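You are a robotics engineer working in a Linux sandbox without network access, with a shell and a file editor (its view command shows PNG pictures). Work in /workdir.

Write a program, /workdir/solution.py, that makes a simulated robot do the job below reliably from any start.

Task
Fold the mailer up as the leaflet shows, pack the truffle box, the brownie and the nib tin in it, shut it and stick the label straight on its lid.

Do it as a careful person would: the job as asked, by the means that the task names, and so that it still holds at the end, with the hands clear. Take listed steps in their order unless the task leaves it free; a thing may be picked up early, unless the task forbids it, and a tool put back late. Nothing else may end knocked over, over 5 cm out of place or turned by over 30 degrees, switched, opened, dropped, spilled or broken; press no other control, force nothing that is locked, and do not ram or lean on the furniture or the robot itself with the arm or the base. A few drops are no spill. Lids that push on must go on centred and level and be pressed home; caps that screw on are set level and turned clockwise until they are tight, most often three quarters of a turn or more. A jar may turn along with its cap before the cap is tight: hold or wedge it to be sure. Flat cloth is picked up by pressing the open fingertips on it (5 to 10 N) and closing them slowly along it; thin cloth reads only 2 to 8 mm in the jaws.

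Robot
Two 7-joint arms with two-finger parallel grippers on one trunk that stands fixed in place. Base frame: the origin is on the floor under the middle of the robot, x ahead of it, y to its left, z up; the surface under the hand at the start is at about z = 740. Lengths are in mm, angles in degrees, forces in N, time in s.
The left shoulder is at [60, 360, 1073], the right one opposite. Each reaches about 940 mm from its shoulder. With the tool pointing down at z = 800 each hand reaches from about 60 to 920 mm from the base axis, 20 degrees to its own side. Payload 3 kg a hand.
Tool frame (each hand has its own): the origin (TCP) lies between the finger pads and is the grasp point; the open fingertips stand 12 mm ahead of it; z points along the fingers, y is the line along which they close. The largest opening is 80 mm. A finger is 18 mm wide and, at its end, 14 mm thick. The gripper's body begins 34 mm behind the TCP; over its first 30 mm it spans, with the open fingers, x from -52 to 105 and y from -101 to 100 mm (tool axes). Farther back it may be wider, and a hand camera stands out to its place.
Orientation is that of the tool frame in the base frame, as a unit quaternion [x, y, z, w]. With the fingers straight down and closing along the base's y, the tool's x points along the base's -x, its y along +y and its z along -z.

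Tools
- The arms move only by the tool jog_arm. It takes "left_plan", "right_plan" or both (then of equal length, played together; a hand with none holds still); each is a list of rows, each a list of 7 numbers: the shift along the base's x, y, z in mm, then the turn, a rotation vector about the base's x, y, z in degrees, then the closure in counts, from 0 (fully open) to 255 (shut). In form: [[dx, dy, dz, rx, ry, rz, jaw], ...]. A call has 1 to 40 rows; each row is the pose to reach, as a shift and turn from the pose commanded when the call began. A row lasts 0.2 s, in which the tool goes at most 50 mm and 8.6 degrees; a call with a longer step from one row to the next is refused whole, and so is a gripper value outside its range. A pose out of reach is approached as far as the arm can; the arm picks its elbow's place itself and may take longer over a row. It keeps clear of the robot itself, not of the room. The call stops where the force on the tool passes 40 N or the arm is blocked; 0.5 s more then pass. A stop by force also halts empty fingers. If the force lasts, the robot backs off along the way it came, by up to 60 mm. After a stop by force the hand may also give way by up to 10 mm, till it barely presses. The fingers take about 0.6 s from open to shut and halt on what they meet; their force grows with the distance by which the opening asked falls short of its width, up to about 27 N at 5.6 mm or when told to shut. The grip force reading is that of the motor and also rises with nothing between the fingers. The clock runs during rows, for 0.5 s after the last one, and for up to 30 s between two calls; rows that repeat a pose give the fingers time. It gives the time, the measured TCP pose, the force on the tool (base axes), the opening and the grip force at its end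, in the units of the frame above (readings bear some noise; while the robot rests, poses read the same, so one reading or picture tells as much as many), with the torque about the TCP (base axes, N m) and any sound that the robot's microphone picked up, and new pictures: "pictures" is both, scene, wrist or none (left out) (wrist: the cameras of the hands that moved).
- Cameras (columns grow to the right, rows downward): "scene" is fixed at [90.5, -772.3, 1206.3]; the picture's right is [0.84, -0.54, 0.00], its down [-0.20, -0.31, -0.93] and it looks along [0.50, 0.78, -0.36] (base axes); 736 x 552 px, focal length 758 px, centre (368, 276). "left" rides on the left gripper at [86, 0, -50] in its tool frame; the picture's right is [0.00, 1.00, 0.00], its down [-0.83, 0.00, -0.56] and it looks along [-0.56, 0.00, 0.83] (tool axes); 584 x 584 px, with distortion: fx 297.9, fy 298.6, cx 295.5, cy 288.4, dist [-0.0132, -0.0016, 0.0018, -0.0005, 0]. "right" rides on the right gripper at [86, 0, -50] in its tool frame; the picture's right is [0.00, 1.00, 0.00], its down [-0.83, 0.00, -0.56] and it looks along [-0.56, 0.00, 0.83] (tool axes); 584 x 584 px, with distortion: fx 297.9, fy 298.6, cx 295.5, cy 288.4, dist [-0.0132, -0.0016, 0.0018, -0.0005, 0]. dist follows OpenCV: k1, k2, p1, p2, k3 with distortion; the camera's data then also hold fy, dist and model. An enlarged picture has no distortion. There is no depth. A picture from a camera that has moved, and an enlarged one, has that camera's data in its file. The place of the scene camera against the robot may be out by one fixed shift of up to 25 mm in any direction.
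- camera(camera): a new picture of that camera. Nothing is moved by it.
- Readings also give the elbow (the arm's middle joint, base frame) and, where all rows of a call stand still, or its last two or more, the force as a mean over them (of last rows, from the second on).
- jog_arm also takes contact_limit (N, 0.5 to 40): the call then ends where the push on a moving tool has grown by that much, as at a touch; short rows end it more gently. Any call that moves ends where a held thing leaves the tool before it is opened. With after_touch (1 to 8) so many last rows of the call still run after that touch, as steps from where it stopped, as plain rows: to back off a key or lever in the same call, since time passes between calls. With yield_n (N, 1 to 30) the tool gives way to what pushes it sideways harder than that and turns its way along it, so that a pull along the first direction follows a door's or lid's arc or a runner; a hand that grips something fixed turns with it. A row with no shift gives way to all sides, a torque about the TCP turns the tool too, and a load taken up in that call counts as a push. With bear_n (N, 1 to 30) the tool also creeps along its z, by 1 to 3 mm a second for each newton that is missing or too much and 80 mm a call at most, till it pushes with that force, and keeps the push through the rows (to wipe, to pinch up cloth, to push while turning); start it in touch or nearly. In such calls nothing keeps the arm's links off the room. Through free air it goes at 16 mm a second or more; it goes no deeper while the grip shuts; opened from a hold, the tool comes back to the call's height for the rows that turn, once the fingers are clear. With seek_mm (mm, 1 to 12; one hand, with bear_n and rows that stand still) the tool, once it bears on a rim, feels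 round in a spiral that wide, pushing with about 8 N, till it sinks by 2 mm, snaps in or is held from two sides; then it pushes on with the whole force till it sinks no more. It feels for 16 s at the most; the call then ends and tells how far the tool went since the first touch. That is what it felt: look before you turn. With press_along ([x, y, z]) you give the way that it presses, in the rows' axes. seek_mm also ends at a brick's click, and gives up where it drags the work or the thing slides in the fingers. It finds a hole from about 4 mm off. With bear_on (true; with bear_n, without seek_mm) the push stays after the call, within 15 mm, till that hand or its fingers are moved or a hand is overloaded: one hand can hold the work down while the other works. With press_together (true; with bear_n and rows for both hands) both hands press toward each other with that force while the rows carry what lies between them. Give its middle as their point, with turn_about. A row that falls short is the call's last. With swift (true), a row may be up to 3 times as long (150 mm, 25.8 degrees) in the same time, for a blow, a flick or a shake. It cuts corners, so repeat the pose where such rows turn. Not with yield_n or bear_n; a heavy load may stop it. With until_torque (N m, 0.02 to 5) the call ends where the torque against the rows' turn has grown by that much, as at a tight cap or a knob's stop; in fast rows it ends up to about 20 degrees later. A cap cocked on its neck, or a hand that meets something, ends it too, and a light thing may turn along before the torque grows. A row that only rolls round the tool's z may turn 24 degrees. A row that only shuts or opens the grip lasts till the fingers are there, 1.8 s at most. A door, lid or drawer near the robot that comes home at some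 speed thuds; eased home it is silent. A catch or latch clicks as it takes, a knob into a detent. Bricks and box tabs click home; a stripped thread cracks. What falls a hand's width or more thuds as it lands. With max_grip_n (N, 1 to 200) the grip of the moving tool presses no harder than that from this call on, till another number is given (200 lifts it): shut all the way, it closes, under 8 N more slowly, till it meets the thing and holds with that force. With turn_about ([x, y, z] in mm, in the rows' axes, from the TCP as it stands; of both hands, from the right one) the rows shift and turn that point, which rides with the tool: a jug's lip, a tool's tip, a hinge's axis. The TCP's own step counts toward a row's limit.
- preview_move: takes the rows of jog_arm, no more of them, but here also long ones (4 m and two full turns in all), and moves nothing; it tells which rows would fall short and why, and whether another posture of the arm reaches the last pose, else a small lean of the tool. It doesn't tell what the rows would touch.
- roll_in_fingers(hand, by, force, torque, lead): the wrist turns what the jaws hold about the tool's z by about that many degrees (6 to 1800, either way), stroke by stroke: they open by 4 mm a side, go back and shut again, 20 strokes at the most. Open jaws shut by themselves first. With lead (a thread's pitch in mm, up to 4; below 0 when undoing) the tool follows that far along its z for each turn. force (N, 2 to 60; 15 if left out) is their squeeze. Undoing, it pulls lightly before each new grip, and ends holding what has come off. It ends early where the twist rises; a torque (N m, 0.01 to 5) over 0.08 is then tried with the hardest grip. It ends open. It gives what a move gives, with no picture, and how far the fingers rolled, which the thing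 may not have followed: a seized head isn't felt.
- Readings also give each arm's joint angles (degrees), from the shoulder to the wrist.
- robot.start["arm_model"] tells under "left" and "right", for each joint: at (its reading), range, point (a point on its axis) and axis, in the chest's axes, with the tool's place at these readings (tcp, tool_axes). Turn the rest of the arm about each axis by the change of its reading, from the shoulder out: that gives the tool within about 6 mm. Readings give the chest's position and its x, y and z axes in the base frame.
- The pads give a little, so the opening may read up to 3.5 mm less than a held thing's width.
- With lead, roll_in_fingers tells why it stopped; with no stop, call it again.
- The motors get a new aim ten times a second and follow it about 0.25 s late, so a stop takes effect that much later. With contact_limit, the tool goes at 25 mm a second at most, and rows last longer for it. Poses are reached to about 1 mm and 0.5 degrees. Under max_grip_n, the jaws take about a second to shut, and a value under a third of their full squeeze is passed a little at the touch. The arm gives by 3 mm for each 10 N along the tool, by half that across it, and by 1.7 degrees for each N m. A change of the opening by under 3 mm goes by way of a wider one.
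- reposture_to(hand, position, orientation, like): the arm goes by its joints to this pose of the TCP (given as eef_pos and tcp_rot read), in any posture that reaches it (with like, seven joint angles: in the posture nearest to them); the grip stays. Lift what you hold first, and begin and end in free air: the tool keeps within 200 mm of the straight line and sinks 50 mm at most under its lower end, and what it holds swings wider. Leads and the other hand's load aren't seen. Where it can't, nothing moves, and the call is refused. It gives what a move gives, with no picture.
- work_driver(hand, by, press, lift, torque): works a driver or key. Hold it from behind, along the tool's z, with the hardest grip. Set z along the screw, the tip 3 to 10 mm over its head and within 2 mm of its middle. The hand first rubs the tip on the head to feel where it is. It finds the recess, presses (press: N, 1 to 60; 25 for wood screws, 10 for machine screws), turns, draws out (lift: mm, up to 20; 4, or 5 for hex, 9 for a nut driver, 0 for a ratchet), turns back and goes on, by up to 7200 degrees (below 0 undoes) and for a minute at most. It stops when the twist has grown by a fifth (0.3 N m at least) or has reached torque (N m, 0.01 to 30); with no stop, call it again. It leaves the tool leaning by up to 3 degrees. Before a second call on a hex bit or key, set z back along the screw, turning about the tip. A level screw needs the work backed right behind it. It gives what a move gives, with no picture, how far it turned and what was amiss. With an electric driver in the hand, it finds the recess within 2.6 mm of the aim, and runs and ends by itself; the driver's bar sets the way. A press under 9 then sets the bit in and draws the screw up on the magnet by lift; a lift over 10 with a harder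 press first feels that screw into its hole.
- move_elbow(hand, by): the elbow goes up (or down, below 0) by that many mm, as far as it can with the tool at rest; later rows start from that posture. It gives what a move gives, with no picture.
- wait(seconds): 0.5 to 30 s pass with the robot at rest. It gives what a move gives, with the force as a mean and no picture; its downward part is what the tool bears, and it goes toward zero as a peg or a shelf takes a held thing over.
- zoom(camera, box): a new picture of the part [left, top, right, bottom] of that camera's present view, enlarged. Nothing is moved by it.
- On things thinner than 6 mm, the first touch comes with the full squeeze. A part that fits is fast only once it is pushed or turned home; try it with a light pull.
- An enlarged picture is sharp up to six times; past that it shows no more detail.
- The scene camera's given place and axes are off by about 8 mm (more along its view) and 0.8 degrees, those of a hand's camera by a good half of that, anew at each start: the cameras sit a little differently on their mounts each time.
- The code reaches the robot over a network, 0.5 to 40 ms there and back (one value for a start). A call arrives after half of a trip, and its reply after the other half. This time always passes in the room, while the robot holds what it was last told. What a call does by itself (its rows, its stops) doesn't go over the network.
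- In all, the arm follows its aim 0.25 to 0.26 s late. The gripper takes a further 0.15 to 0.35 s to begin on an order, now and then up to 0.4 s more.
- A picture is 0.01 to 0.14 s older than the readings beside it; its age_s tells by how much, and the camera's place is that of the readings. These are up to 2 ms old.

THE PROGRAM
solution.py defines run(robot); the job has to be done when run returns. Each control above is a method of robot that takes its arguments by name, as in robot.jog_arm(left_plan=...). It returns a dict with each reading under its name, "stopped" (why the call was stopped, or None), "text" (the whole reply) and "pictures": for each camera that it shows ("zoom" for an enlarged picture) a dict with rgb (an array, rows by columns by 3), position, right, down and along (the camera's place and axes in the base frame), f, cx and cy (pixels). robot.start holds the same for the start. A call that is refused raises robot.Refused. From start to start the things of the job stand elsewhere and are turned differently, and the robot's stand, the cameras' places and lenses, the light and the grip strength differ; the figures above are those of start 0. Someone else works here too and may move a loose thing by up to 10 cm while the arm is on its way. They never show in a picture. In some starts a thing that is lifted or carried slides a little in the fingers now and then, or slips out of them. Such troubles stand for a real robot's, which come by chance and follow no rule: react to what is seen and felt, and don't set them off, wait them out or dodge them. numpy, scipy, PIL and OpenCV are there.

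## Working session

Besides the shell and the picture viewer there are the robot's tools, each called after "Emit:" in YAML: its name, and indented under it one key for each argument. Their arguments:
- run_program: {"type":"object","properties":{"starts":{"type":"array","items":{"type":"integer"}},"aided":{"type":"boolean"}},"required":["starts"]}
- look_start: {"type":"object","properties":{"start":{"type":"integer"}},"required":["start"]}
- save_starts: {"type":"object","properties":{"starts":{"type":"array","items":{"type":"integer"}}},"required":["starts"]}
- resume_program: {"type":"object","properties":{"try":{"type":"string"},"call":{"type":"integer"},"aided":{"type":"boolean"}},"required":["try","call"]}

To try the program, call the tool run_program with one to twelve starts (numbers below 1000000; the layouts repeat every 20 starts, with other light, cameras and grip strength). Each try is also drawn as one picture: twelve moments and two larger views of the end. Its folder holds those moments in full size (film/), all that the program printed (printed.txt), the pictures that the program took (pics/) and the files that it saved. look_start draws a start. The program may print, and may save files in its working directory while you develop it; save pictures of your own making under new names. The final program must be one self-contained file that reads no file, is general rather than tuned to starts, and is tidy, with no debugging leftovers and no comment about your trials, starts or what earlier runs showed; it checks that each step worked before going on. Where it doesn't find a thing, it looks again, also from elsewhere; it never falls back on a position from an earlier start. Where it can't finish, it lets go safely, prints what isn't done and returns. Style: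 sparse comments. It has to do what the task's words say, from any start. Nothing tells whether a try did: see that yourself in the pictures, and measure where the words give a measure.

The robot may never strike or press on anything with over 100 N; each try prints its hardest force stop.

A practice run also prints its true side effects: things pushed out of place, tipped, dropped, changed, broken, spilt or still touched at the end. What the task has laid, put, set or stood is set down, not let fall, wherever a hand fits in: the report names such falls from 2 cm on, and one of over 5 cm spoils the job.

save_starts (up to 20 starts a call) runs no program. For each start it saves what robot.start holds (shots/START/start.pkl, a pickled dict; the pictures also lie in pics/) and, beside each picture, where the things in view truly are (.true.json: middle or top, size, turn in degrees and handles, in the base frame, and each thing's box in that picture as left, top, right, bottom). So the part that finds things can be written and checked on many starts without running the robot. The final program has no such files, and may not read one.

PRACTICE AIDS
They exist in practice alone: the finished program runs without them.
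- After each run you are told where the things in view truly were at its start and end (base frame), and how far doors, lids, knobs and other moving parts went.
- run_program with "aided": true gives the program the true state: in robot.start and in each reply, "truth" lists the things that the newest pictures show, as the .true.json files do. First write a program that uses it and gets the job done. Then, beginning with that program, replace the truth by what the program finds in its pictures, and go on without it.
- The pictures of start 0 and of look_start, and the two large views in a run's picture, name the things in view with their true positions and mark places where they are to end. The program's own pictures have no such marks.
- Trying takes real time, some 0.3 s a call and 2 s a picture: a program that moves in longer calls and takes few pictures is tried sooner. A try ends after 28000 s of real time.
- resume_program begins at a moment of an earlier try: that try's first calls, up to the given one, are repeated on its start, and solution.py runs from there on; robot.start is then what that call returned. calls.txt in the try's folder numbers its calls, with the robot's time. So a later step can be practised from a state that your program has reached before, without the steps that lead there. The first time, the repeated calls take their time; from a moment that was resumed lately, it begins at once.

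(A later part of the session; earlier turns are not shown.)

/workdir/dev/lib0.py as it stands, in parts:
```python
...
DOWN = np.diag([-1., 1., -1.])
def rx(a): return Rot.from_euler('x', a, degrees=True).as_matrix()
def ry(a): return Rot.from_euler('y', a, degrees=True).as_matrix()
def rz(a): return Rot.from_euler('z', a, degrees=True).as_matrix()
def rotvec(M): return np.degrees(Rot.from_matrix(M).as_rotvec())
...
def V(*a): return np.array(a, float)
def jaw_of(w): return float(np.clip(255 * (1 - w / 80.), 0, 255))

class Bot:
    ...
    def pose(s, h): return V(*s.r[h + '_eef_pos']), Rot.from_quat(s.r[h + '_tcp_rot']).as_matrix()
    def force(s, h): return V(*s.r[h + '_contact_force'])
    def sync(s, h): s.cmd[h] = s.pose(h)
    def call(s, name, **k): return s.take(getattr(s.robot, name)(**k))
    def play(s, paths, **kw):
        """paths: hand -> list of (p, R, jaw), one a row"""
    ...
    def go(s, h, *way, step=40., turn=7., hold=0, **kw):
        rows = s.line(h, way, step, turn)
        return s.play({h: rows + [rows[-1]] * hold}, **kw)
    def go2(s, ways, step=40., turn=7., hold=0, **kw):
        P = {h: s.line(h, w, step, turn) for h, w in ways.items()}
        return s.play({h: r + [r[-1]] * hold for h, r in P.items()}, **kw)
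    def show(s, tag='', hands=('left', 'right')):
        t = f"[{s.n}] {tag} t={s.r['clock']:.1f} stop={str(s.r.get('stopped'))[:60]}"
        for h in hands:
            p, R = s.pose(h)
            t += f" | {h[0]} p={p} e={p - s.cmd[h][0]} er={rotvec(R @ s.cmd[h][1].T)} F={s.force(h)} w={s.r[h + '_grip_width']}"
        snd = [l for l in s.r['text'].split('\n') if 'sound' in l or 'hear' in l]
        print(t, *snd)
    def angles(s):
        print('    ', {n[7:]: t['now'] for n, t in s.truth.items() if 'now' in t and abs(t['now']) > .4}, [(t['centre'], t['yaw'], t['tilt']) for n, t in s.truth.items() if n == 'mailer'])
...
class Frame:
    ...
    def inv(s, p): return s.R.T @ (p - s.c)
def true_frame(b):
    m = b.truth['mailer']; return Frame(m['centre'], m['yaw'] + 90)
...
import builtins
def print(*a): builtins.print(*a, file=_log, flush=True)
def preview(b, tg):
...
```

View /workdir/start0/pics/000_scene.png

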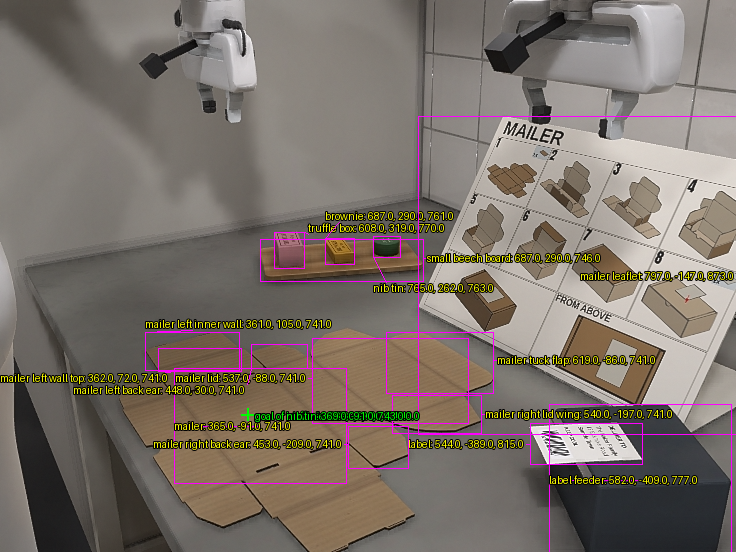

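```bash
cd /workdir; cat dev/e2.py; echo ------; cat dev/e3.py; echo -----; cat dev/kin.py | head -60; ./L 2 | sed 's/ er=[^]]*]//; s/stop=None//'; ./L 1 | sed 's/ er=[^]]*]//; s/stop=None//'
```

```text
def run(robot):
    b = Bot(robot); M = Frame([506.5,11],-6); b.jaw['right']=130
    RR = M.R @ DOWN
    p=b.pose('right')[0]; a0=np.radians(40.3)
    rows=[(p+M.R@V(59*(np.cos(a0)-np.cos(np.radians(a))),0,59*(np.sin(np.radians(a))-np.sin(a0))),RR,130) for a in (50,60)]
    b.play({'right':rows}); b.show('up',['right']); b.angles()
    b.sync('right')
    b.go('right',(M(-140,0,75),RR),hold=2); b.angles()
    b.go('right',(M(-150,0,30),M.R@ry(-30)@DOWN),hold=2); b.angles()
    for u,z in ((-100,30),(-85,38),(-72,45),(-60,45),(-45,45),(-35,42)):
        b.go('right',(M(u,0,z),),step=8,hold=3); b.show(f'{u}',['right']); b.angles()
        b.go('right',(M(-120,0,30),),step=15,hold=3); b.angles()
    b.call('wait',seconds=20); b.angles()
    b.call('camera',camera='scene'); b.angles()
------
def run(robot):
    b = Bot(robot); out=[]
    Rr = rx(56)@rz(90)@DOWN
    b.go2({'left':[([520,330,950],DOWN,0)],'right':[([520,-250,1000],DOWN,0),([520,-130,920],Rr,0)]},hold=2)
    b.show('a')
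    for yaw,j in ((0,0),(90,0),(90,255)):
        b.go('left',([520,330,950],rz(yaw)@DOWN,j),hold=5)
        r=b.call('zoom',camera='right',box=[190,160,400,370])
        out.append((b.pose('left'),r['pictures']['zoom']))
    pickle.dump(out,open('H.pkl','wb'))
-----
import numpy as np, pickle
from scipy.spatial.transform import Rotation as Rot
from scipy.optimize import least_squares
np.set_printoptions(precision=0, suppress=True, linewidth=200)
DOWN = np.diag([-1., 1., -1.])
def rx(a): return Rot.from_euler('x', a, degrees=True).as_matrix()
def ry(a): return Rot.from_euler('y', a, degrees=True).as_matrix()
def rz(a): return Rot.from_euler('z', a, degrees=True).as_matrix()
def V(*a): return np.array(a, float)
AM = pickle.load(open('/workdir/shots/0/start.pkl', 'rb'))['arm_model']
def rod(a, t):
    K = np.array([[0, -a[2], a[1]], [a[2], 0, -a[0]], [-a[1], a[0], 0]])
    return np.eye(3) + np.sin(t) * K + (1 - np.cos(t)) * K @ K
def fk(h, q):
    m = AM[h]; R = np.eye(3); t = V(0, 0, 1073); P = []; A = []
    for k in range(7):
        a = V(*m['axis'][k]); a /= np.linalg.norm(a); p = V(*m['point'][k])
        P.append(R @ p + t); A.append(R @ a)
        Q = rod(a, np.radians(q[k] - m['at'][k])); t = t + R @ (p - Q @ p); R = R @ Q
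    return R @ V(*m['tcp']) + t, R @ np.array(m['tool_axes']).T, np.array(P), np.array(A)
def ik(h, p, R, q0, it=150):
    lo, hi = np.array(AM[h]['range']).T; q = np.array(q0, float)
    for i in range(it):
        t, Q, P, A = fk(h, q)
        e = np.r_[(p - t) / 300, Rot.from_matrix(R @ Q.T).as_rotvec()]
        J = np.vstack([np.cross(A, t - P).T / 300, A.T])
        Ji = J.T @ np.linalg.inv(J @ J.T + 1e-4 * np.eye(6))
        g = 1 / np.maximum(q - lo, 1) ** 2 - 1 / np.maximum(hi - q, 1) ** 2
        g = 20 * g - 0.0015 * V(0, 0, q[2], 0, 0, 0, 0)
        d = Ji @ e + (np.eye(7) - Ji @ J) @ np.clip(g, -.1, .1)
        d *= min(1, .2 / np.abs(d).max())
        q = np.clip(q + np.degrees(d), lo + 1, hi - 1)
    return q, np.linalg.norm(e[:3]) * 300 + np.degrees(np.linalg.norm(e[3:])), min((q - lo).min(), (hi - q).min()), P
def best(h, p, R):
    out = []
    for q7 in (-150, -45, 60):
        q0 = list(AM[h]['at']); q0[6] = q7
        out.append(ik(h, p, R, q0))
    return min(out, key=lambda o: (o[1] > 2, -o[2]))
if __name__ == '__main__':
    T = [('H2', 'left', (-20, 0, 15), DOWN), ('H2r', 'right', (-20, 0, 15), DOWN),
         ('wing under', 'right', (228, -100, 15), rx(25) @ rz(90) @ DOWN), ('wing top', 'right', (228, -100, 15), rx(42) @ rz(-90) @ DOWN),
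         ('tuck', 'right', (290, 0, 12), DOWN),
         ('H3 top', 'left', (0, 160, 18), rx(-45) @ rz(90) @ DOWN), ('H3 under', 'left', (0, 160, 18), rx(-25) @ rz(-90) @ DOWN),
         ('front', 'right', (-126, 50, 12), DOWN), ('lid end', 'right', (-100, -100, 60), rx(25) @ rz(90) @ DOWN),
         ('ear', 'left', (60, 135, 30), rx(-60) @ rz(90) @ DOWN), ('ear', 'left', (-60, 135, 30), rx(-60) @ rz(90) @ DOWN), ('ear in', 'left', (0, 70, 30), rx(-60) @ rz(90) @ DOWN),
         ('side', 'left', (0, 270, 12), DOWN), ('side r', 'right', (0, -270, 12), DOWN), ('pinchf', 'right', (-56, -70, 50), rx(20) @ rz(90) @ DOWN),
         ('wingside', 'left', (40, 90, 125), rx(-80) @ rz(90) @ DOWN)]
    for n, h, p, R in T:
        for x in (390, 530):
            q, e, m, P = best(h, V(x, -30, 740) + p, R)
            print(f'{n:11s}{h:6s}{x} q={q} err={e:.0f} margin={m:.0f} elbow={P[3]} wrist={P[5]}')
/workdir/runs/012_start19
[3] press t=6.8  | l p=[539.3   7.5 757.5] e=[ 1.1 -0.6 10.7] F=[-5.   5.6 26.8] w=79.8
[6] low t=12.0  | r p=[375.   25.9 752.4] e=[1.3 0.3 0.7] F=[ 1.  -0.3  0.8] w=39.0
[7] bear t=14.7  | r p=[379.7  25.6 752.5] e=[0. 0. 0.] F=[-8.  -0.2  1.5] w=39.2
     {} [([505.0, 11.0, 741.0], -96.0, 0)]
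[8] up t=16.0  | r p=[395.4  23.3 792.8] e=[ 0.  -0.7  0.5] F=[-13.    1.7   4.2] w=39.0
     {'front wall': 40.3} [([506.0, 11.0, 741.0], -96.0, 0)]
[9] w t=18.5  | r p=[395.6  23.3 793. ] e=[ 0.2 -0.7  0.7] F=[-11.7   0.6   5. ] w=39.0
     {'front wall': 40.5} [([507.0, 11.0, 741.0], -96.0, 0)]
     {'front wall': 17.4} [([507.0, 11.0, 741.0], -96.0, 0)]
     {'front wall': 17.4} [([507.0, 11.0, 741.0], -96.0, 0)]
[12] -100 t=24.1  | r p=[407.5  23.7 778.9] e=[ 4.   1.2 -1.1] F=[0.5 0.5 0.1] w=39.0
     {'front wall': 17.3} [([507.0, 11.0, 741.0], -96.0, 0)]
     {'front wall': 17.3} [([506.0, 11.0, 741.0], -96.0, 0)]
[14] -85 t=28.4  | r p=[422.5  21.9 779.5] e=[ 4.   1.  -0.5] F=[-0.8  0.2  1.2] w=39.0
     {'front wall': 17.4} [([506.0, 11.0, 741.0], -96.0, 0)]
     {'front wall': 17.3} [([506.0, 11.0, 741.0], -96.0, 0)]
[16] -70 t=33.2  | r p=[436.7  19.  779.2] e=[ 3.3 -0.3 -0.8] F=[-0.9  0.8 -0.2] w=39.0
     {'front wall': 17.1} [([506.0, 11.0, 741.0], -96.0, 0)]
     {'front wall': 15.8} [([506.0, 11.0, 741.0], -96.0, 0)]
[18] -55 t=38.6  | r p=[452.   19.2 780.1] e=[3.7 1.5 0.1] F=[0.7 0.5 0.3] w=39.0
     {'front wall': 15.8} [([506.0, 11.0, 741.0], -96.0, 0)]
     {'front wall': 15.8} [([506.0, 11.0, 741.0], -96.0, 0)]
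[20] -40 t=44.5  | r p=[467.5  16.4 779.4] e=[ 4.3  0.2 -0.6] F=[-0.6 -0.2 -0.8] w=39.0
     {'front wall': 15.9} [([506.0, 11.0, 741.0], -96.0, 0)]
     {'front wall': 15.9} [([506.0, 11.0, 741.0], -96.0, 0)]
[22] -30 t=51.0  | r p=[476.3  14.8 779.3] e=[ 3.1 -0.3 -0.7] F=[-0.9 -0.3  0.4] w=39.0
     {'front wall': 15.9} [([506.0, 11.0, 741.0], -96.0, 0)]
     {'front wall': 15.9} [([506.0, 11.0, 741.0], -96.0, 0)]
     {'front wall': 15.9} [([506.0, 11.0, 741.0], -96.0, 0)]
     {'front wall': 15.9} [([506.0, 11.0, 741.0], -96.0, 0)]
/workdir/runs/013_start19
[1] up t=16.9  | r p=[412.   21.5 806.9] e=[ 1.9 -0.3  1.6] F=[-8.6 -2.5  6.7] w=39.1
     {'front wall': 61.0} [([506.0, 11.0, 741.0], -96.0, 0)]
     {'front wall': 26.6} [([506.0, 11.0, 741.0], -96.0, 0)]
     {'front wall': 26.6} [([506.0, 11.0, 741.0], -96.0, 0)]
[4] -100 t=23.5  | r p=[409.8  21.4 767.8] e=[ 2.8 -0.1 -2.2] F=[-3.5  0.4  0.1] w=39.1
     {'front wall': 49.8} [([506.0, 11.0, 741.0], -96.0, 0)]
     {'front wall': 31.5} [([506.0, 11.0, 741.0], -96.0, 0)]
[6] -85 t=27.9  | r p=[422.9  21.9 776.8] e=[ 0.9  2.  -1.2] F=[-6.8  0.8 -0.3] w=39.1
     {'front wall': 66.7} [([506.0, 11.0, 741.0], -96.0, 0)]
     {'front wall': 32.2} [([506.0, 11.0, 741.0], -96.0, 0)]
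[8] -72 t=32.1  | r p=[436.3  19.6 782.8] e=[ 1.4  1.1 -2.2] F=[-4.9 -0.9 -1.1] w=38.9
     {'front wall': 91.9} [([506.0, 11.0, 741.0], -96.0, 0)]
     {'front wall': 45.4} [([506.0, 11.0, 741.0], -96.0, 0)]
[10] -60 t=36.8  | r p=[448.2  18.9 781.8] e=[ 1.4  1.6 -3.2] F=[-5.4  0.9 -1.7] w=39.1
     {'front wall': 111.2} [([506.0, 11.0, 741.0], -96.0, 0)]
     {'front wall': 56.2} [([506.0, 11.0, 741.0], -96.0, 0)]
[12] -45 t=42.0  | r p=[463.   16.4 783.6] e=[ 1.3  0.7 -1.4] F=[-4.1 -0.4 -1. ] w=39.2
     {'front wall': 128.4} [([506.0, 11.0, 741.0], -96.0, 0)]
     {'front wall': 65.8} [([506.0, 11.0, 741.0], -96.0, 0)]
[14] -35 t=47.7  | r p=[471.7  16.7 780.9] e=[ 0.   2.  -1.1] F=[-6.9  1.7  1.3] w=39.1
     {'front wall': 137.5, 'left front ear': -5.4, 'right front ear': -5.4} [([507.0, 11.0, 741.0], -96.0, 0)]
     {'front wall': 72.9, 'left front ear': -0.9, 'right front ear': -0.9} [([507.0, 11.0, 741.0], -96.0, 0)]
     {'front wall': 72.8, 'left front ear': -0.9, 'right front ear': -0.9} [([507.0, 11.0, 741.0], -96.0, 0)]
     {'front wall': 72.8, 'left front ear': -0.9, 'right front ear': -0.9} [([507.0, 11.0, 741.0], -96.0, 0)]
```

```bash
cd /workdir; cat shots/19/pics/*scene.true.json | python3 -c "
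import json,sys
d=json.load(sys.stdin)
for t in (d if isinstance(d,list) else d.get('things',d)): print(t)
"; ls runs/012_start19 runs/012_start19/film runs/003_start0 runs/003_start0/pics
```

```text
{'name': 'mailer', 'centre': [503.0, 12.0, 741.0], 'size': [196.0, 113.0, 3.0], 'yaw': -96.0, 'tilt': 0, 'foot_top_z': [740.0, 743.0], 'box': [134, 385, 299, 456]}
{'name': 'truffle box', 'centre': [825.0, 437.0, 770.0], 'size': [40.0, 76.0, 36.0], 'yaw': -135.0, 'tilt': 0, 'foot_top_z': [752.0, 788.0], 'box': [221, 288, 267, 312]}
{'name': 'mailer inside', 'top': [507.0, 11.0, 743.0], 'size': [152.0, 86.0], 'yaw': -96.0}
{'name': 'brownie', 'centre': [765.0, 377.0, 761.0], 'size': [34.0, 78.0, 18.0], 'yaw': -132.0, 'tilt': 0, 'foot_top_z': [752.0, 770.0], 'box': [209, 308, 258, 322]}
{'name': 'nib tin', 'centre': [706.0, 319.0, 763.0], 'size': [45.0, 45.0, 22.0], 'yaw': -45.0, 'tilt': 0, 'foot_top_z': [752.0, 774.0], 'box': [208, 315, 237, 335]}
{'name': 'label', 'centre': [711.0, -360.0, 815.0], 'size': [56.0, 80.0, 0.0], 'yaw': -76.0, 'tilt': 0, 'foot_top_z': [814.0, 816.0], 'box': [561, 375, 646, 409]}
{'name': 'mailer right outer wall', 'centre': [489.0, -116.0, 741.0], 'moves': 'turns', 'axis': [-0.99, 0.11, 0.0], 'pivot': [492.0, -86.0, 741.0], 'now': -0.0, 'shut_open': [90.0, 0.0], 'box': [201, 430, 331, 478]}
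{'name': 'mailer right wall top', 'centre': [485.0, -150.0, 741.0], 'moves': 'turns', 'axis': [-0.99, 0.11, 0.0], 'pivot': [485.0, -146.0, 741.0], 'now': 0.0, 'shut_open': [90.0, 0.0], 'box': [231, 448, 330, 479]}
{'name': 'mailer right front ear', 'centre': [405.0, -98.0, 741.0], 'handles': [[406.0, -118.0, 741.0]], 'moves': 'turns', 'axis': [-0.99, 0.11, 0.0], 'pivot': [405.0, -73.0, 741.0], 'now': -0.0, 'shut_open': [90.0, 0.0], 'box': [142, 454, 217, 485]}
{'name': 'mailer right back ear', 'centre': [575.0, -117.0, 741.0], 'handles': [[569.0, -136.0, 741.0]], 'moves': 'turns', 'axis': [-0.99, 0.11, 0.0], 'pivot': [580.0, -92.0, 741.0], 'now': 0.0, 'shut_open': [90.0, 0.0], 'box': [300, 418, 357, 444]}
{'name': 'mailer right inner wall', 'centre': [481.0, -183.0, 741.0], 'handles': [[479.0, -205.0, 741.0]], 'moves': 'turns', 'axis': [-0.99, 0.11, 0.0], 'pivot': [485.0, -153.0, 741.0], 'now': 0.0, 'shut_open': [90.0, 0.0], 'box': [234, 450, 363, 502]}
{'name': 'mailer front wall', 'centre': [417.0, 21.0, 741.0], 'moves': 'turns', 'axis': [0.11, 0.99, 0.0], 'pivot': [447.0, 18.0, 741.0], 'now': 0.0, 'shut_open': [90.0, 0.0], 'box': [82, 402, 199, 470]}
{'name': 'mailer back wall', 'centre': [590.0, 2.0, 741.0], 'moves': 'turns', 'axis': [-0.11, -0.99, 0.0], 'pivot': [559.0, 6.0, 741.0], 'now': -0.0, 'shut_open': [90.0, 0.0], 'box': [222, 377, 344, 430]}
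{'name': 'mailer left inner wall', 'centre': [524.0, 207.0, 741.0], 'handles': [[527.0, 229.0, 741.0]], 'moves': 'turns', 'axis': [0.99, -0.11, 0.0], 'pivot': [521.0, 177.0, 741.0], 'now': 0.0, 'shut_open': [90.0, 0.0], 'box': [106, 363, 197, 387]}
{'name': 'mailer left wall top', 'centre': [521.0, 174.0, 741.0], 'moves': 'turns', 'axis': [0.99, -0.11, 0.0], 'pivot': [520.0, 170.0, 741.0], 'now': 0.0, 'shut_open': [90.0, 0.0], 'box': [117, 373, 198, 388]}
{'name': 'mailer right lid wing', 'centre': [663.0, -116.0, 741.0], 'handles': [[672.0, -139.0, 741.0]], 'moves': 'turns', 'axis': [-0.99, 0.11, 0.0], 'pivot': [663.0, -93.0, 741.0], 'now': 0.0, 'shut_open': [90.0, 0.0], 'box': [342, 398, 426, 422]}
runs/003_start0:
Z.pkl
calls.txt
film
film.png
pics
printed.txt
solution.py

runs/003_start0/pics:
000_left.json
000_left.png
000_right.json
000_right.png
000_scene.json
000_scene.png
002_right.json
002_right.png
003_zoom.json
003_zoom.png
004_zoom.json
004_zoom.png
005_zoom.json
005_zoom.png
006_zoom.json
006_zoom.png
007_zoom.json
007_zoom.png
008_zoom.json
008_zoom.png
009_zoom.json
009_zoom.png
010_zoom.json
010_zoom.png
011_zoom.json
011_zoom.png

runs/012_start19:
calls.txt
film
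film.png
log.txt
pics
printed.txt
solution.py

runs/012_start19/film:
00_0s.png
01_5s.png
02_9s.png
03_15s.png
04_22s.png
05_28s.png
06_41s.png
07_47s.png
08_54s.png
09_64s.png
10_64s.png
11_64s.png
```

```bash
cd /workdir; ls runs/002_start0/pics pics 2>/dev/null | head -40; ls /tmp/*.png | head -30
```

```text
pics:

runs/002_start0/pics:
000_left.json
000_left.png
000_right.json
000_right.png
000_scene.json
000_scene.png
001_zoom.json
001_zoom.png
002_zoom.json
002_zoom.png
003_zoom.json
003_zoom.png
004_zoom.json
004_zoom.png
005_zoom.json
005_zoom.png
006_zoom.json
006_zoom.png
007_zoom.json
007_zoom.png
008_zoom.json
008_zoom.png
009_zoom.json
009_zoom.png
010_zoom.json
010_zoom.png
011_zoom.json
011_zoom.png
012_zoom.json
012_zoom.png
013_zoom.json
013_zoom.png
014_zoom.json
014_zoom.png
015_zoom.json
015_zoom.png
016_zoom.json
/tmp/h.png
/tmp/leaf.png
/tmp/m0.png
/tmp/m1.png
/tmp/maps.png
/tmp/rect.png
/tmp/top.png
```

View /tmp/leaf.png

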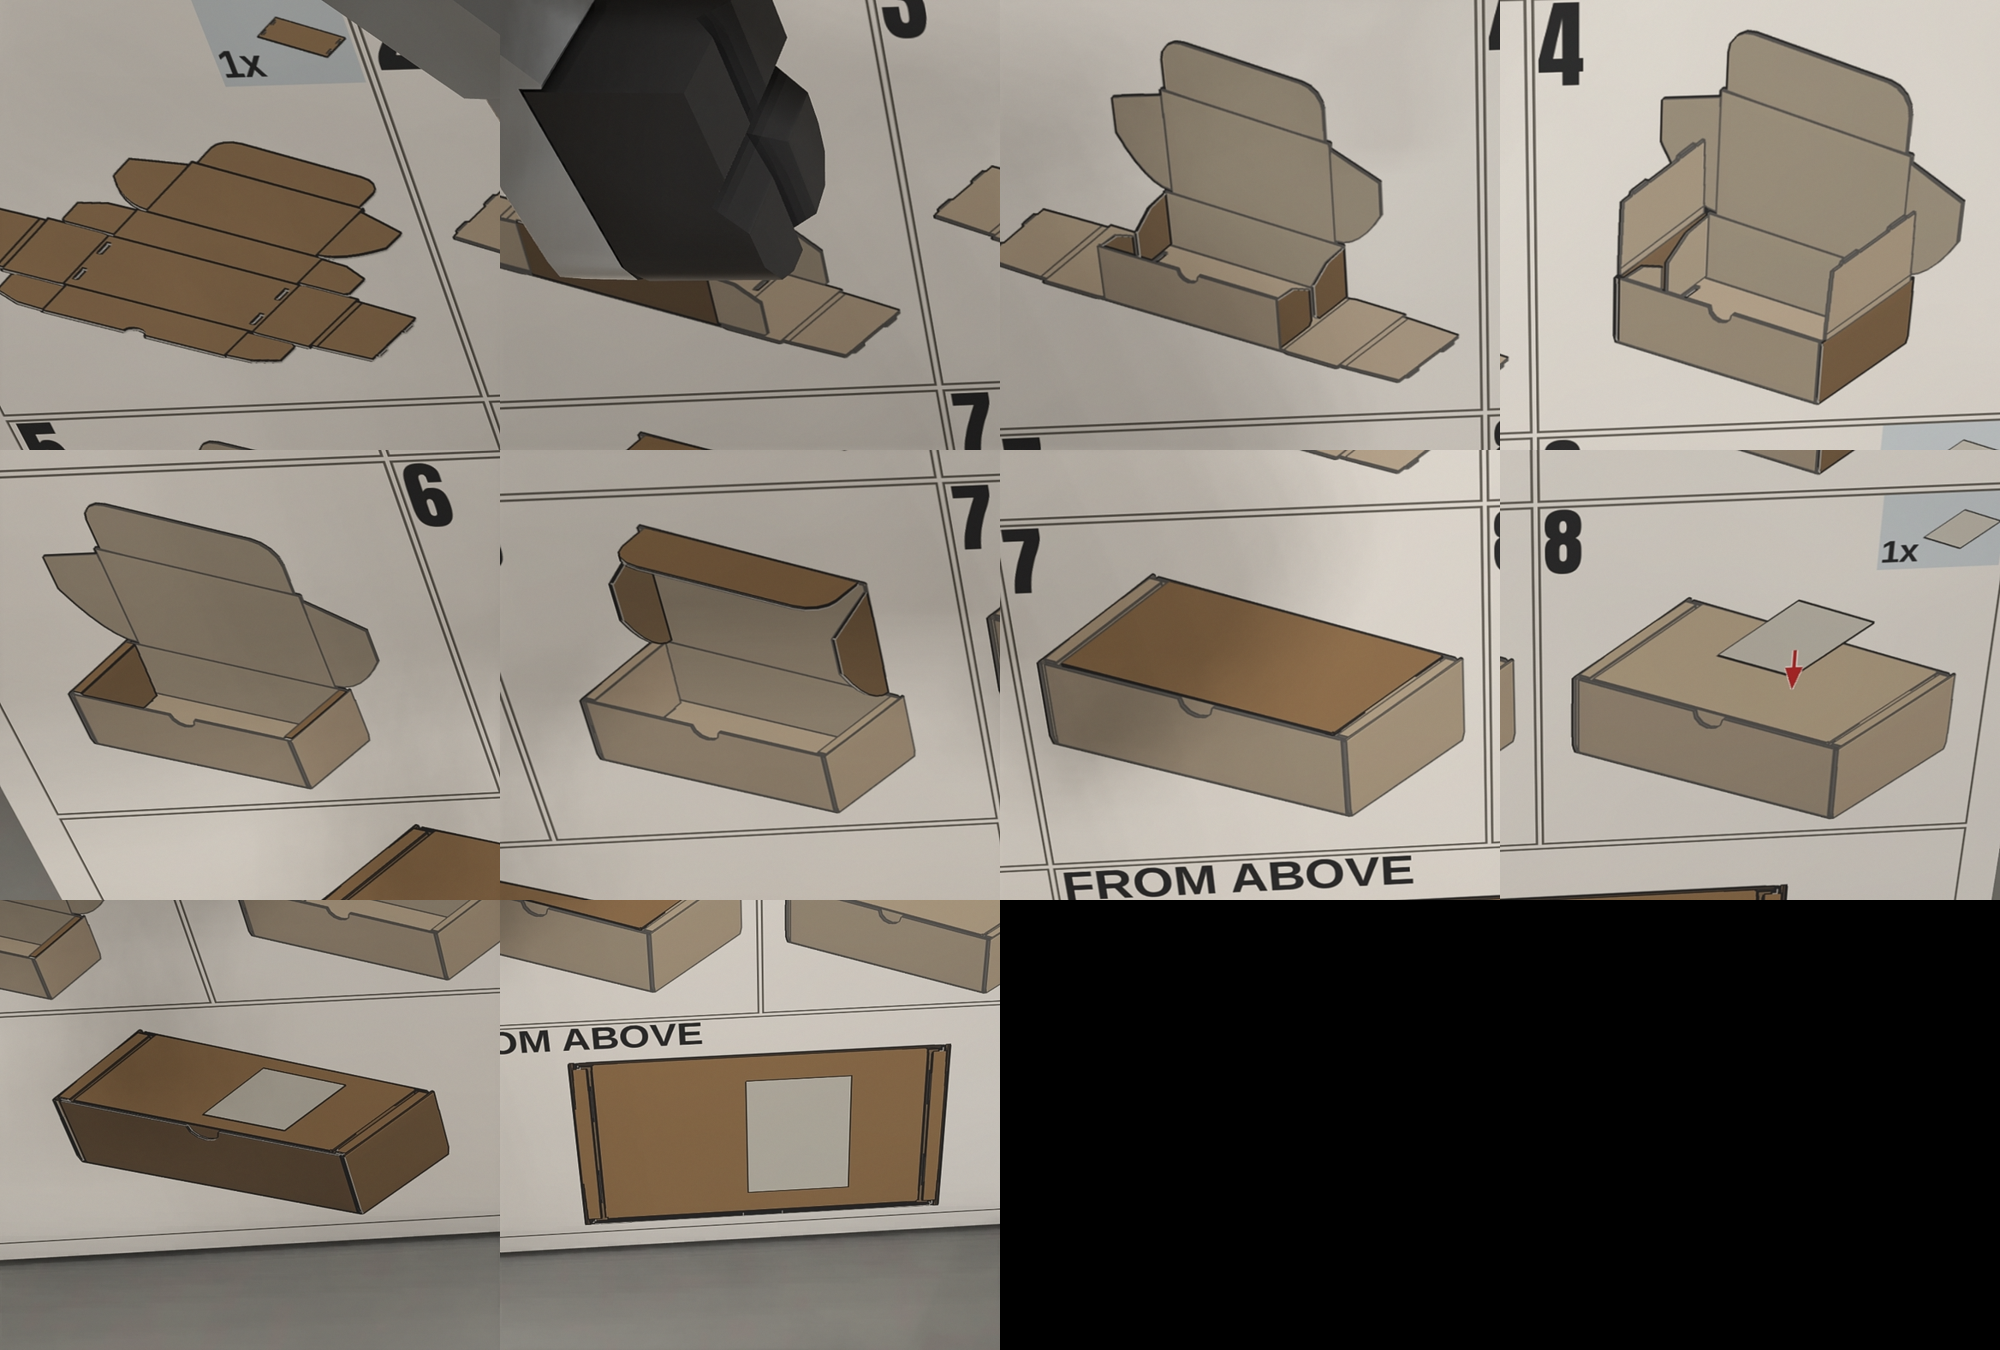

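View /tmp/rect.png

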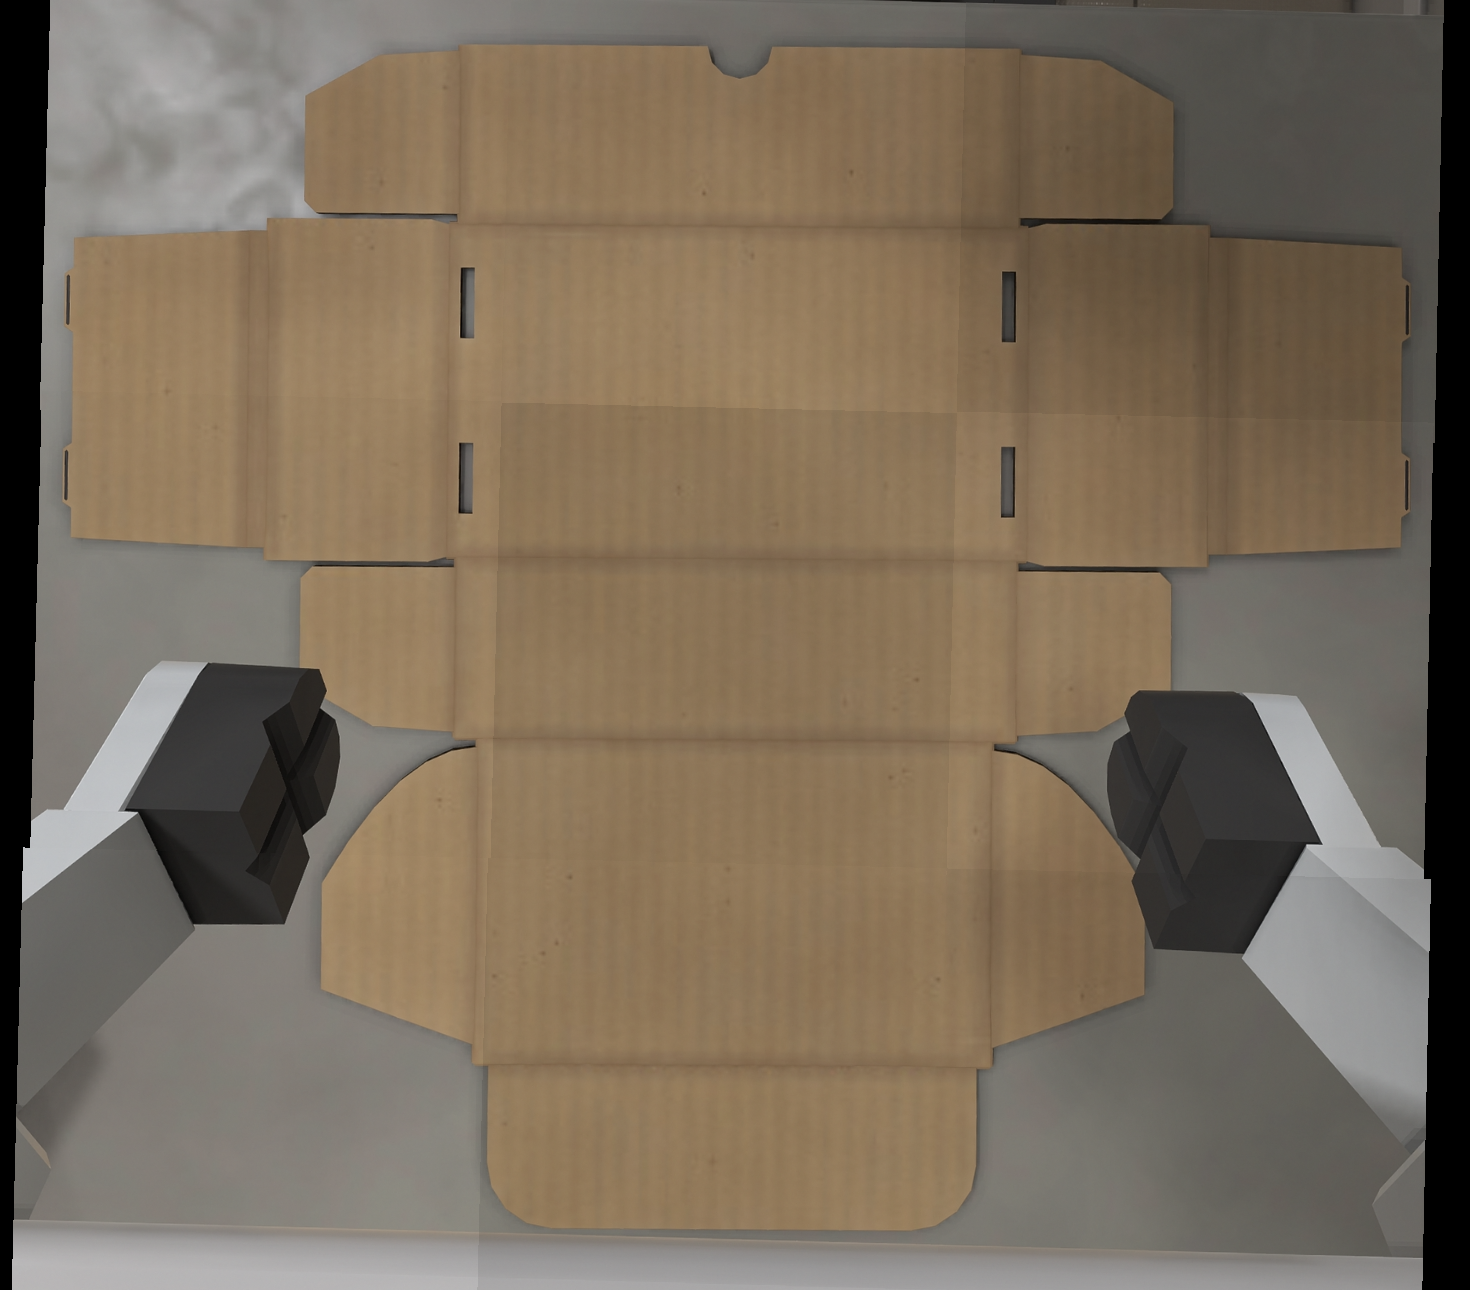

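```bash
cd /workdir/dev; cat >> lib0.py <<'EOF'
TIP = 12.3
def corners(R, w=0.):
    return np.array([R @ V(x, y * (w / 2 + 14), TIP) for x in (-8.8, 8.8) for y in (-1, 1)])
def on_table(p, R, w=0., z=0.):
    """TCP over p such that the lowest corner is z above the table"""
    return V(p[0], p[1], 740 + z - corners(R, w)[:, 2].min())
class Hinge:
    def __init__(s, H, e0, n0): s.H, s.e0, s.n0 = H, e0, n0
    def e(s, a): a = np.radians(a); return s.e0 * np.cos(a) + s.n0 * np.sin(a)
    def n(s, a): return s.e(a + 90)
    def at(s, a, r): return s.H + r * s.e(a)
    def push(s, a, r, R, w=0.):
        n = s.n(a); c = corners(R, w) - TIP * R[:, 2]
        return s.at(a, r) - n * (1.5 + (c @ n).max()) - TIP * R[:, 2]
def hold(b, h, p, R, w=80., f=25, z=3):
    q = on_table(p, R, w, z)
    b.go(h, (q + V(0, 0, 40), R, jaw_of(w)), (q + V(0, 0, 4), None, None, 20), hold=1)
    b.go(h, (None,), hold=7, bear_n=f, press_along=[0, 0, -1], bear_on=True)
def snap(b, cam='scene'): b.call('camera', camera=cam)
EOF
cat > e4.py <<'EOF'
def run(robot):
    b = Bot(robot); M = true_frame(b); U, W, Z = M.R.T
    RL = M.R @ ry(48) @ DOWN; RR = M.R @ DOWN
    b.go2({'left': [(M(35, 0, 120), RL, 0)], 'right': [(M(-135, -220, 200), RR, 130)]})
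    hold(b, 'left', M(35, 0, 0), RL); b.show('hold', ['left'])
    b.go('right', (M(-135, -200, 70),), (M(-135, 0, 70),), (M(-132, 0, 11.8), None, None, 20), hold=1)
    b.go('right', (None,), hold=9, bear_n=10, press_along=list(U)); b.show('bear')
    F = Hinge(M(-56.5, 0, 1.5), -U, Z); p = b.pose('right')[0]
    b.play({'right': [(p + F.at(a, 59.5) - F.at(0, 59.5), RR, 130) for a in (8, 18, 30, 42, 52, 60)]}, bear_n=8, press_along=list(U)); b.show('up', ['right']); b.angles()
    b.go('right', (M(-140, 0, 75),), (M(-140, -220, 150),)); b.angles()
    b.sync('left')
    RL = M.R @ ry(12) @ DOWN
    b.go('left', (M(20, 0, 60),))
    b.sync('left')
    hold(b, 'left', M(-10, 0, 0), RL); b.show('hold', ['left']); b.angles()
    RW = M.R @ rz(-24) @ rx(22) @ rz(90) @ DOWN
    c = corners(RW); low = min(c, key=lambda q: q[2] + .01 * q @ U)
    b.sync('right')
    b.go('right', (M(100, -220, 200), RW, 255), (M(222, -103, 60) - low,), (M(222, -103, -.4) - low, None, None, 20), hold=1); b.show('low', ['right'])
    snap(b)
    b.go('right', (None,), hold=9, bear_n=6, press_along=list(-U)); b.show('bear', ['right']); b.angles()
    B = Hinge(M(56.5, -103, 1.5), U, Z); p = b.pose('right')[0]
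    b.play({'right': [(p + B.at(a, 157.5) - B.at(0, 157.5), RW, 255) for a in (4, 10, 18, 26, 34, 42, 50)]}, bear_n=6, press_along=list(-U)); b.show('up', ['right']); snap(b); b.angles()
EOF
cat lib0.py e4.py > ../solution.py
cat > /workdir/L <<'EOF'
#!/bin/bash
d=$(ls -d /workdir/runs/* | sort -V | tail -${1:-1} | head -1); echo $d; sed 's/ er=[^]]*]//g; s/ stop=None//' $d/log.txt | cut -c1-${2:-260}
EOF
```

```text
(no output)
```

Emit:
run_program:
  starts: [19]
  aided: true

```text
start 19: the program ran to its end; ended at 31 s after 15 calls; force stops 0; side effects: post box is still touched; picture: runs/014_start19/film.png
truly, at the start (base frame, mm): mailer middle [503.0, 12.0, 741.0], turned -96.0 degrees; truffle box middle [825.0, 437.0, 770.0], turned -135.0 degrees; mailer inside top [507.0, 11.0, 743.0], turned -96.0 degrees; brownie middle [765.0, 377.0, 761.0], turned -132.0 degrees; nib tin middle [706.0, 319.0, 763.0], turned -45.0 degrees; label middle [711.0, -360.0, 815.0], turned -76.0 degrees; mailer right outer wall middle [489.0, -116.0, 741.0], turned to -0.0 degrees (shut 90.0, open 0.0); mailer right wall top middle [485.0, -150.0, 741.0], turned to 0.0 degrees (shut 90.0, open 0.0); mailer right front ear middle [405.0, -98.0, 741.0], turned to -0.0 degrees (shut 90.0, open 0.0); mailer right back ear middle [575.0, -117.0, 741.0], turned to 0.0 degrees (shut 90.0, open 0.0); mailer right inner wall middle [481.0, -183.0, 741.0], turned to 0.0 degrees (shut 90.0, open 0.0); mailer front wall middle [417.0, 21.0, 741.0], turned to 0.0 degrees (shut 90.0, open 0.0); mailer back wall middle [590.0, 2.0, 741.0], turned to -0.0 degrees (shut 90.0, open 0.0); mailer left inner wall middle [524.0, 207.0, 741.0], turned to 0.0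 degrees (shut 90.0, open 0.0); mailer left wall top middle [521.0, 174.0, 741.0], turned to 0.0 degrees (shut 90.0, open 0.0); mailer right lid wing middle [663.0, -116.0, 741.0], turned to 0.0 degrees (shut 90.0, open 0.0)
truly, at the end (base frame, mm): mailer middle [506.0, 10.0, 741.0], turned -96.0 degrees; truffle box middle [825.0, 437.0, 770.0], turned -135.0 degrees; brownie middle [765.0, 377.0, 761.0], turned -132.0 degrees; nib tin middle [706.0, 319.0, 763.0], turned -45.0 degrees; label middle [711.0, -360.0, 815.0], turned -76.0 degrees; mailer front wall middle [420.0, 20.0, 742.0], turned to 1.6 degrees (shut 90.0, open 0.0); mailer back wall middle [593.0, 1.0, 741.0], turned to 0.0 degrees (shut 90.0, open 0.0); mailer left outer wall middle [520.0, 139.0, 742.0], turned to 0.2 degrees (shut 90.0, open 0.0); mailer right outer wall middle [492.0, -118.0, 742.0], turned to 0.0 degrees (shut 90.0, open 0.0); mailer right lid wing middle [666.0, -118.0, 742.0], turned to 1.1 degrees (shut 90.0, open 0.0); mailer left front ear middle [434.0, 139.0, 742.0], turned to 0.0 degrees (shut 90.0, open 0.0); mailer right front ear middle [408.0, -99.0, 742.0], turned to 0.0 degrees (shut 90.0, open 0.0); mailer left back ear middle [605.0, 120.0, 742.0], turned to 0.0 degrees (shut 90.0, open 0.0); mailer right back ear middle [578.0, -118.0, 742.0], turned to 0.0 degrees (shut 90.0, open 0.0); mailer left wall top middle [524.0, 172.0, 742.0], turned to -0.0 degrees (shut 90.0, open 0.0); mailer right wall top middle [488.0, -152.0, 742.0], turned to -0.0 degrees (shut 90.0, open 0.0)
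truly, parts that move: mailer right outer wall turns from 90 (shut) to 0 (open) degrees: -0 at the start, -0 to 0.1 on the way, 0 at the end; mailer right wall top turns from 90 (shut) to 0 (open) degrees: 0 at the start, 0 to 0 on the way, -0 at the end; mailer right front ear turns from 90 (shut) to 0 (open) degrees: -0 at the start, -0 to -0 on the way, 0 at the end; mailer right back ear turns from 90 (shut) to 0 (open) degrees: 0 at the start, 0 to 0 on the way, 0 at the end; mailer right inner wall turns from 90 (shut) to 0 (open) degrees: 0 at the start, 0 to 0 on the way, 0 at the end; mailer front wall turns from 90 (shut) to 0 (open) degrees: 0 at the start, 0 to 1.6 on the way, 1.6 at the end; mailer back wall turns from 90 (shut) to 0 (open) degrees: -0 at the start, -0 to 0.2 on the way, 0 at the end; mailer left inner wall turns from 90 (shut) to 0 (open) degrees: 0 at the start, 0 to 0 on the way, 0 at the end
```

```bash
cd /workdir; ./L
```

```text
/workdir/runs/014_start19
[3] hold t=6.0 | l p=[538.6   6.5 757.5] e=[0. 0. 0.] F=[-5.3  5.3 27.1] w=79.7
[5] bear t=11.7 | l p=[540.6   5.7 757.3] e=[ 2.  -0.8 -0.2] F=[ 0.2  1.8 22.9] w=79.7 | r p=[379.4  23.  752.7] e=[0. 0. 0.] F=[-11.6   0.3   4.4] w=39.1
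[6] up t=13.5 | r p=[409.9  20.  804.1] e=[0. 0. 0.] F=[ 0.6 -0.5  0.1] w=39.1
     {'front wall': 1.5} [([505.0, 11.0, 741.0], -96.0, 0)]
     {'front wall': 1.5} [([505.0, 11.0, 741.0], -96.0, 0)]
[10] hold t=21.7 | l p=[494.3  12.  756.4] e=[0. 0. 0.] F=[-6.5  4.2 24.5] w=79.8
     {'front wall': 1.6} [([506.0, 11.0, 741.0], -96.0, 0)]
[11] low t=26.4 | r p=[ 728.8 -117.2  756.7] e=[1.9 0.4 2.4] F=[ 0.4 -0.2 -0.9] w=0.0
[13] bear t=29.0 | r p=[ 722.9 -116.8  757.4] e=[0. 0. 0.] F=[ 4.4 -0.6 -0.5] w=0.0
     {'front wall': 1.6} [([506.0, 10.0, 741.0], -96.0, 0)]
[14] up t=30.9 | r p=[ 667.4 -110.7  877.1] e=[0. 0. 0.] F=[ 0.2 -1.6 -0.1] w=0.0
     {'front wall': 1.6, 'right lid wing': 1.1} [([506.0, 10.0, 741.0], -96.0, 0)]
```

```bash
cd /workdir/dev; cat > e5.py <<'EOF'
def run(robot):
    b = Bot(robot); M = true_frame(b); U, W, Z = M.R.T
    RR = M.R @ DOWN; b.jaw['right'] = 130
    b.go('right', (M(-135, -200, 70), RR), (M(-135, 0, 70),))
    F = Hinge(M(-56.5, 0, 1.5), -U, Z)
    def st(tag):
        p, R = b.pose('right'); q = M.inv(p)
        print(tag, 'tip u,z', q[0] + 8.8, q[2] - 12.3, 'tilt', rotvec(R @ RR.T), 'F', b.force('right'), 'ang', b.truth['mailer front wall']['now'], 'Lu', M.inv(b.pose('left')[0])[0])
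    for f, fb, rows in ((10, 0, (8,)), (10, 10, (8,)), (10, 10, (2, 5, 8)), (16, 0, (8,)), (16, 16, (8,)), (16, 16, (2, 5, 8)), (6, 6, (4,)), (22, 22, (10,))):
        b.sync('right')
        b.go('right', (M(-133, 0, 25),), (M(-132, 0, 11.8), None, None, 20), hold=1)
        b.go('right', (None,), hold=9, bear_n=f, press_along=list(U)); st(f'bear {f}')
        p = b.pose('right')[0]
        kw = dict(bear_n=fb, press_along=list(U)) if fb else {}
        b.play({'right': [(p + F.at(a, 59.5) - F.at(0, 59.5), RR, 130) for a in rows]}, **kw); st(f'   up {fb} {rows}')
        b.call('wait', seconds=1); st('   wait')
        b.go('right', (M(-135, 0, 25),))
EOF
cat lib0.py e5.py > ../solution.py; sed -i 's/^def print(\*a): builtins.print(\*a,/def print(*a): builtins.print(*[round(float(x), 2) if isinstance(x, (float, np.floating)) else x for x in a],/' lib0.py; cat lib0.py e5.py > ../solution.py
```

```text
(no output)
```

Emit:
resume_program:
  try: "runs/014_start19"
  call: 3
  aided: true

```text
start 19: the program ran to its end; ended at 61 s after 41 calls; force stops 4, the hardest at 40 N; side effects: post box is still touched; picture: runs/015_start19/film.png
truly, at the start (base frame, mm): mailer middle [503.0, 12.0, 741.0], turned -96.0 degrees; truffle box middle [825.0, 437.0, 770.0], turned -135.0 degrees; mailer inside top [507.0, 11.0, 743.0], turned -96.0 degrees; brownie middle [765.0, 377.0, 761.0], turned -132.0 degrees; nib tin middle [706.0, 319.0, 763.0], turned -45.0 degrees; label middle [711.0, -360.0, 815.0], turned -76.0 degrees; mailer right outer wall middle [489.0, -116.0, 741.0], turned to -0.0 degrees (shut 90.0, open 0.0); mailer right wall top middle [485.0, -150.0, 741.0], turned to 0.0 degrees (shut 90.0, open 0.0); mailer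 right front ear middle [405.0, -98.0, 741.0], turned to -0.0 degrees (shut 90.0, open 0.0); mailer right back ear middle [575.0, -117.0, 741.0], turned to 0.0 degrees (shut 90.0, open 0.0); mailer right inner wall middle [481.0, -183.0, 741.0], turned to 0.0 degrees (shut 90.0, open 0.0); mailer front wall middle [417.0, 21.0, 741.0], turned to 0.0 degrees (shut 90.0, open 0.0); mailer back wall middle [590.0, 2.0, 741.0], turned to -0.0 degrees (shut 90.0, open 0.0); mailer left inner wall middle [524.0, 207.0, 741.0], turned to 0.0 degrees (shut 90.0, open 0.0); mailer left wall top middle [521.0, 174.0, 741.0], turned to 0.0 degrees (shut 90.0, open 0.0); mailer right lid wing middle [663.0, -116.0, 741.0], turned to 0.0 degrees (shut 90.0, open 0.0)
truly, at the end (base frame, mm): mailer middle [561.0, 6.0, 741.0], turned -96.0 degrees; truffle box middle [825.0, 437.0, 770.0], turned -135.0 degrees; mailer inside top [565.0, 6.0, 743.0], turned -96.0 degrees; brownie middle [765.0, 377.0, 761.0], turned -132.0 degrees; nib tin middle [706.0, 319.0, 763.0], turned -45.0 degrees; label middle [711.0, -360.0, 815.0], turned -76.0 degrees; mailer front wall middle [474.0, 15.0, 742.0], turned to 0.6 degrees (shut 90.0, open 0.0); mailer back wall middle [647.0, -3.0, 742.0], turned to 0.0 degrees (shut 90.0, open 0.0); mailer right outer wall middle [547.0, -122.0, 742.0], turned to 0.1 degrees (shut 90.0, open 0.0); mailer left outer wall middle [574.0, 135.0, 741.0], turned to 0.0 degrees (shut 90.0, open 0.0); mailer right front ear middle [463.0, -104.0, 742.0], turned to 0.0 degrees (shut 90.0, open 0.0); mailer left front ear middle [488.0, 135.0, 742.0], turned to 0.0 degrees (shut 90.0, open 0.0); mailer right back ear middle [634.0, -122.0, 742.0], turned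 to 0.0 degrees (shut 90.0, open 0.0); mailer right wall top middle [544.0, -156.0, 742.0], turned to 0.0 degrees (shut 90.0, open 0.0); mailer left back ear middle [658.0, 117.0, 742.0], turned to 0.0 degrees (shut 90.0, open 0.0); mailer left wall top middle [578.0, 168.0, 742.0], turned to 0.0 degrees (shut 90.0, open 0.0)
truly, parts that move: mailer right outer wall turns from 90 (shut) to 0 (open) degrees: -0 at the start, -0 to 0.1 on the way, 0.1 at the end; mailer right wall top turns from 90 (shut) to 0 (open) degrees: 0 at the start, 0 to 0 on the way, 0 at the end; mailer right front ear turns from 90 (shut) to 0 (open) degrees: -0 at the start, -0 to -0 on the way, 0 at the end; mailer right back ear turns from 90 (shut) to 0 (open) degrees: 0 at the start, 0 to 0 on the way, 0 at the end; mailer right inner wall turns from 90 (shut) to 0 (open) degrees: 0 at the start, 0 to 0 on the way, 0 at the end; mailer front wall turns from 90 (shut) to 0 (open) degrees: 0 at the start, 0 to 1.1 on the way, 0.6 at the end; mailer back wall turns from 90 (shut) to 0 (open) degrees: -0 at the start, -0 to -0 on the way, 0 at the end; mailer left inner wall turns from 90 (shut) to 0 (open) degrees: 0 at the start, 0 to 0 on the way, 0 at the end
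```

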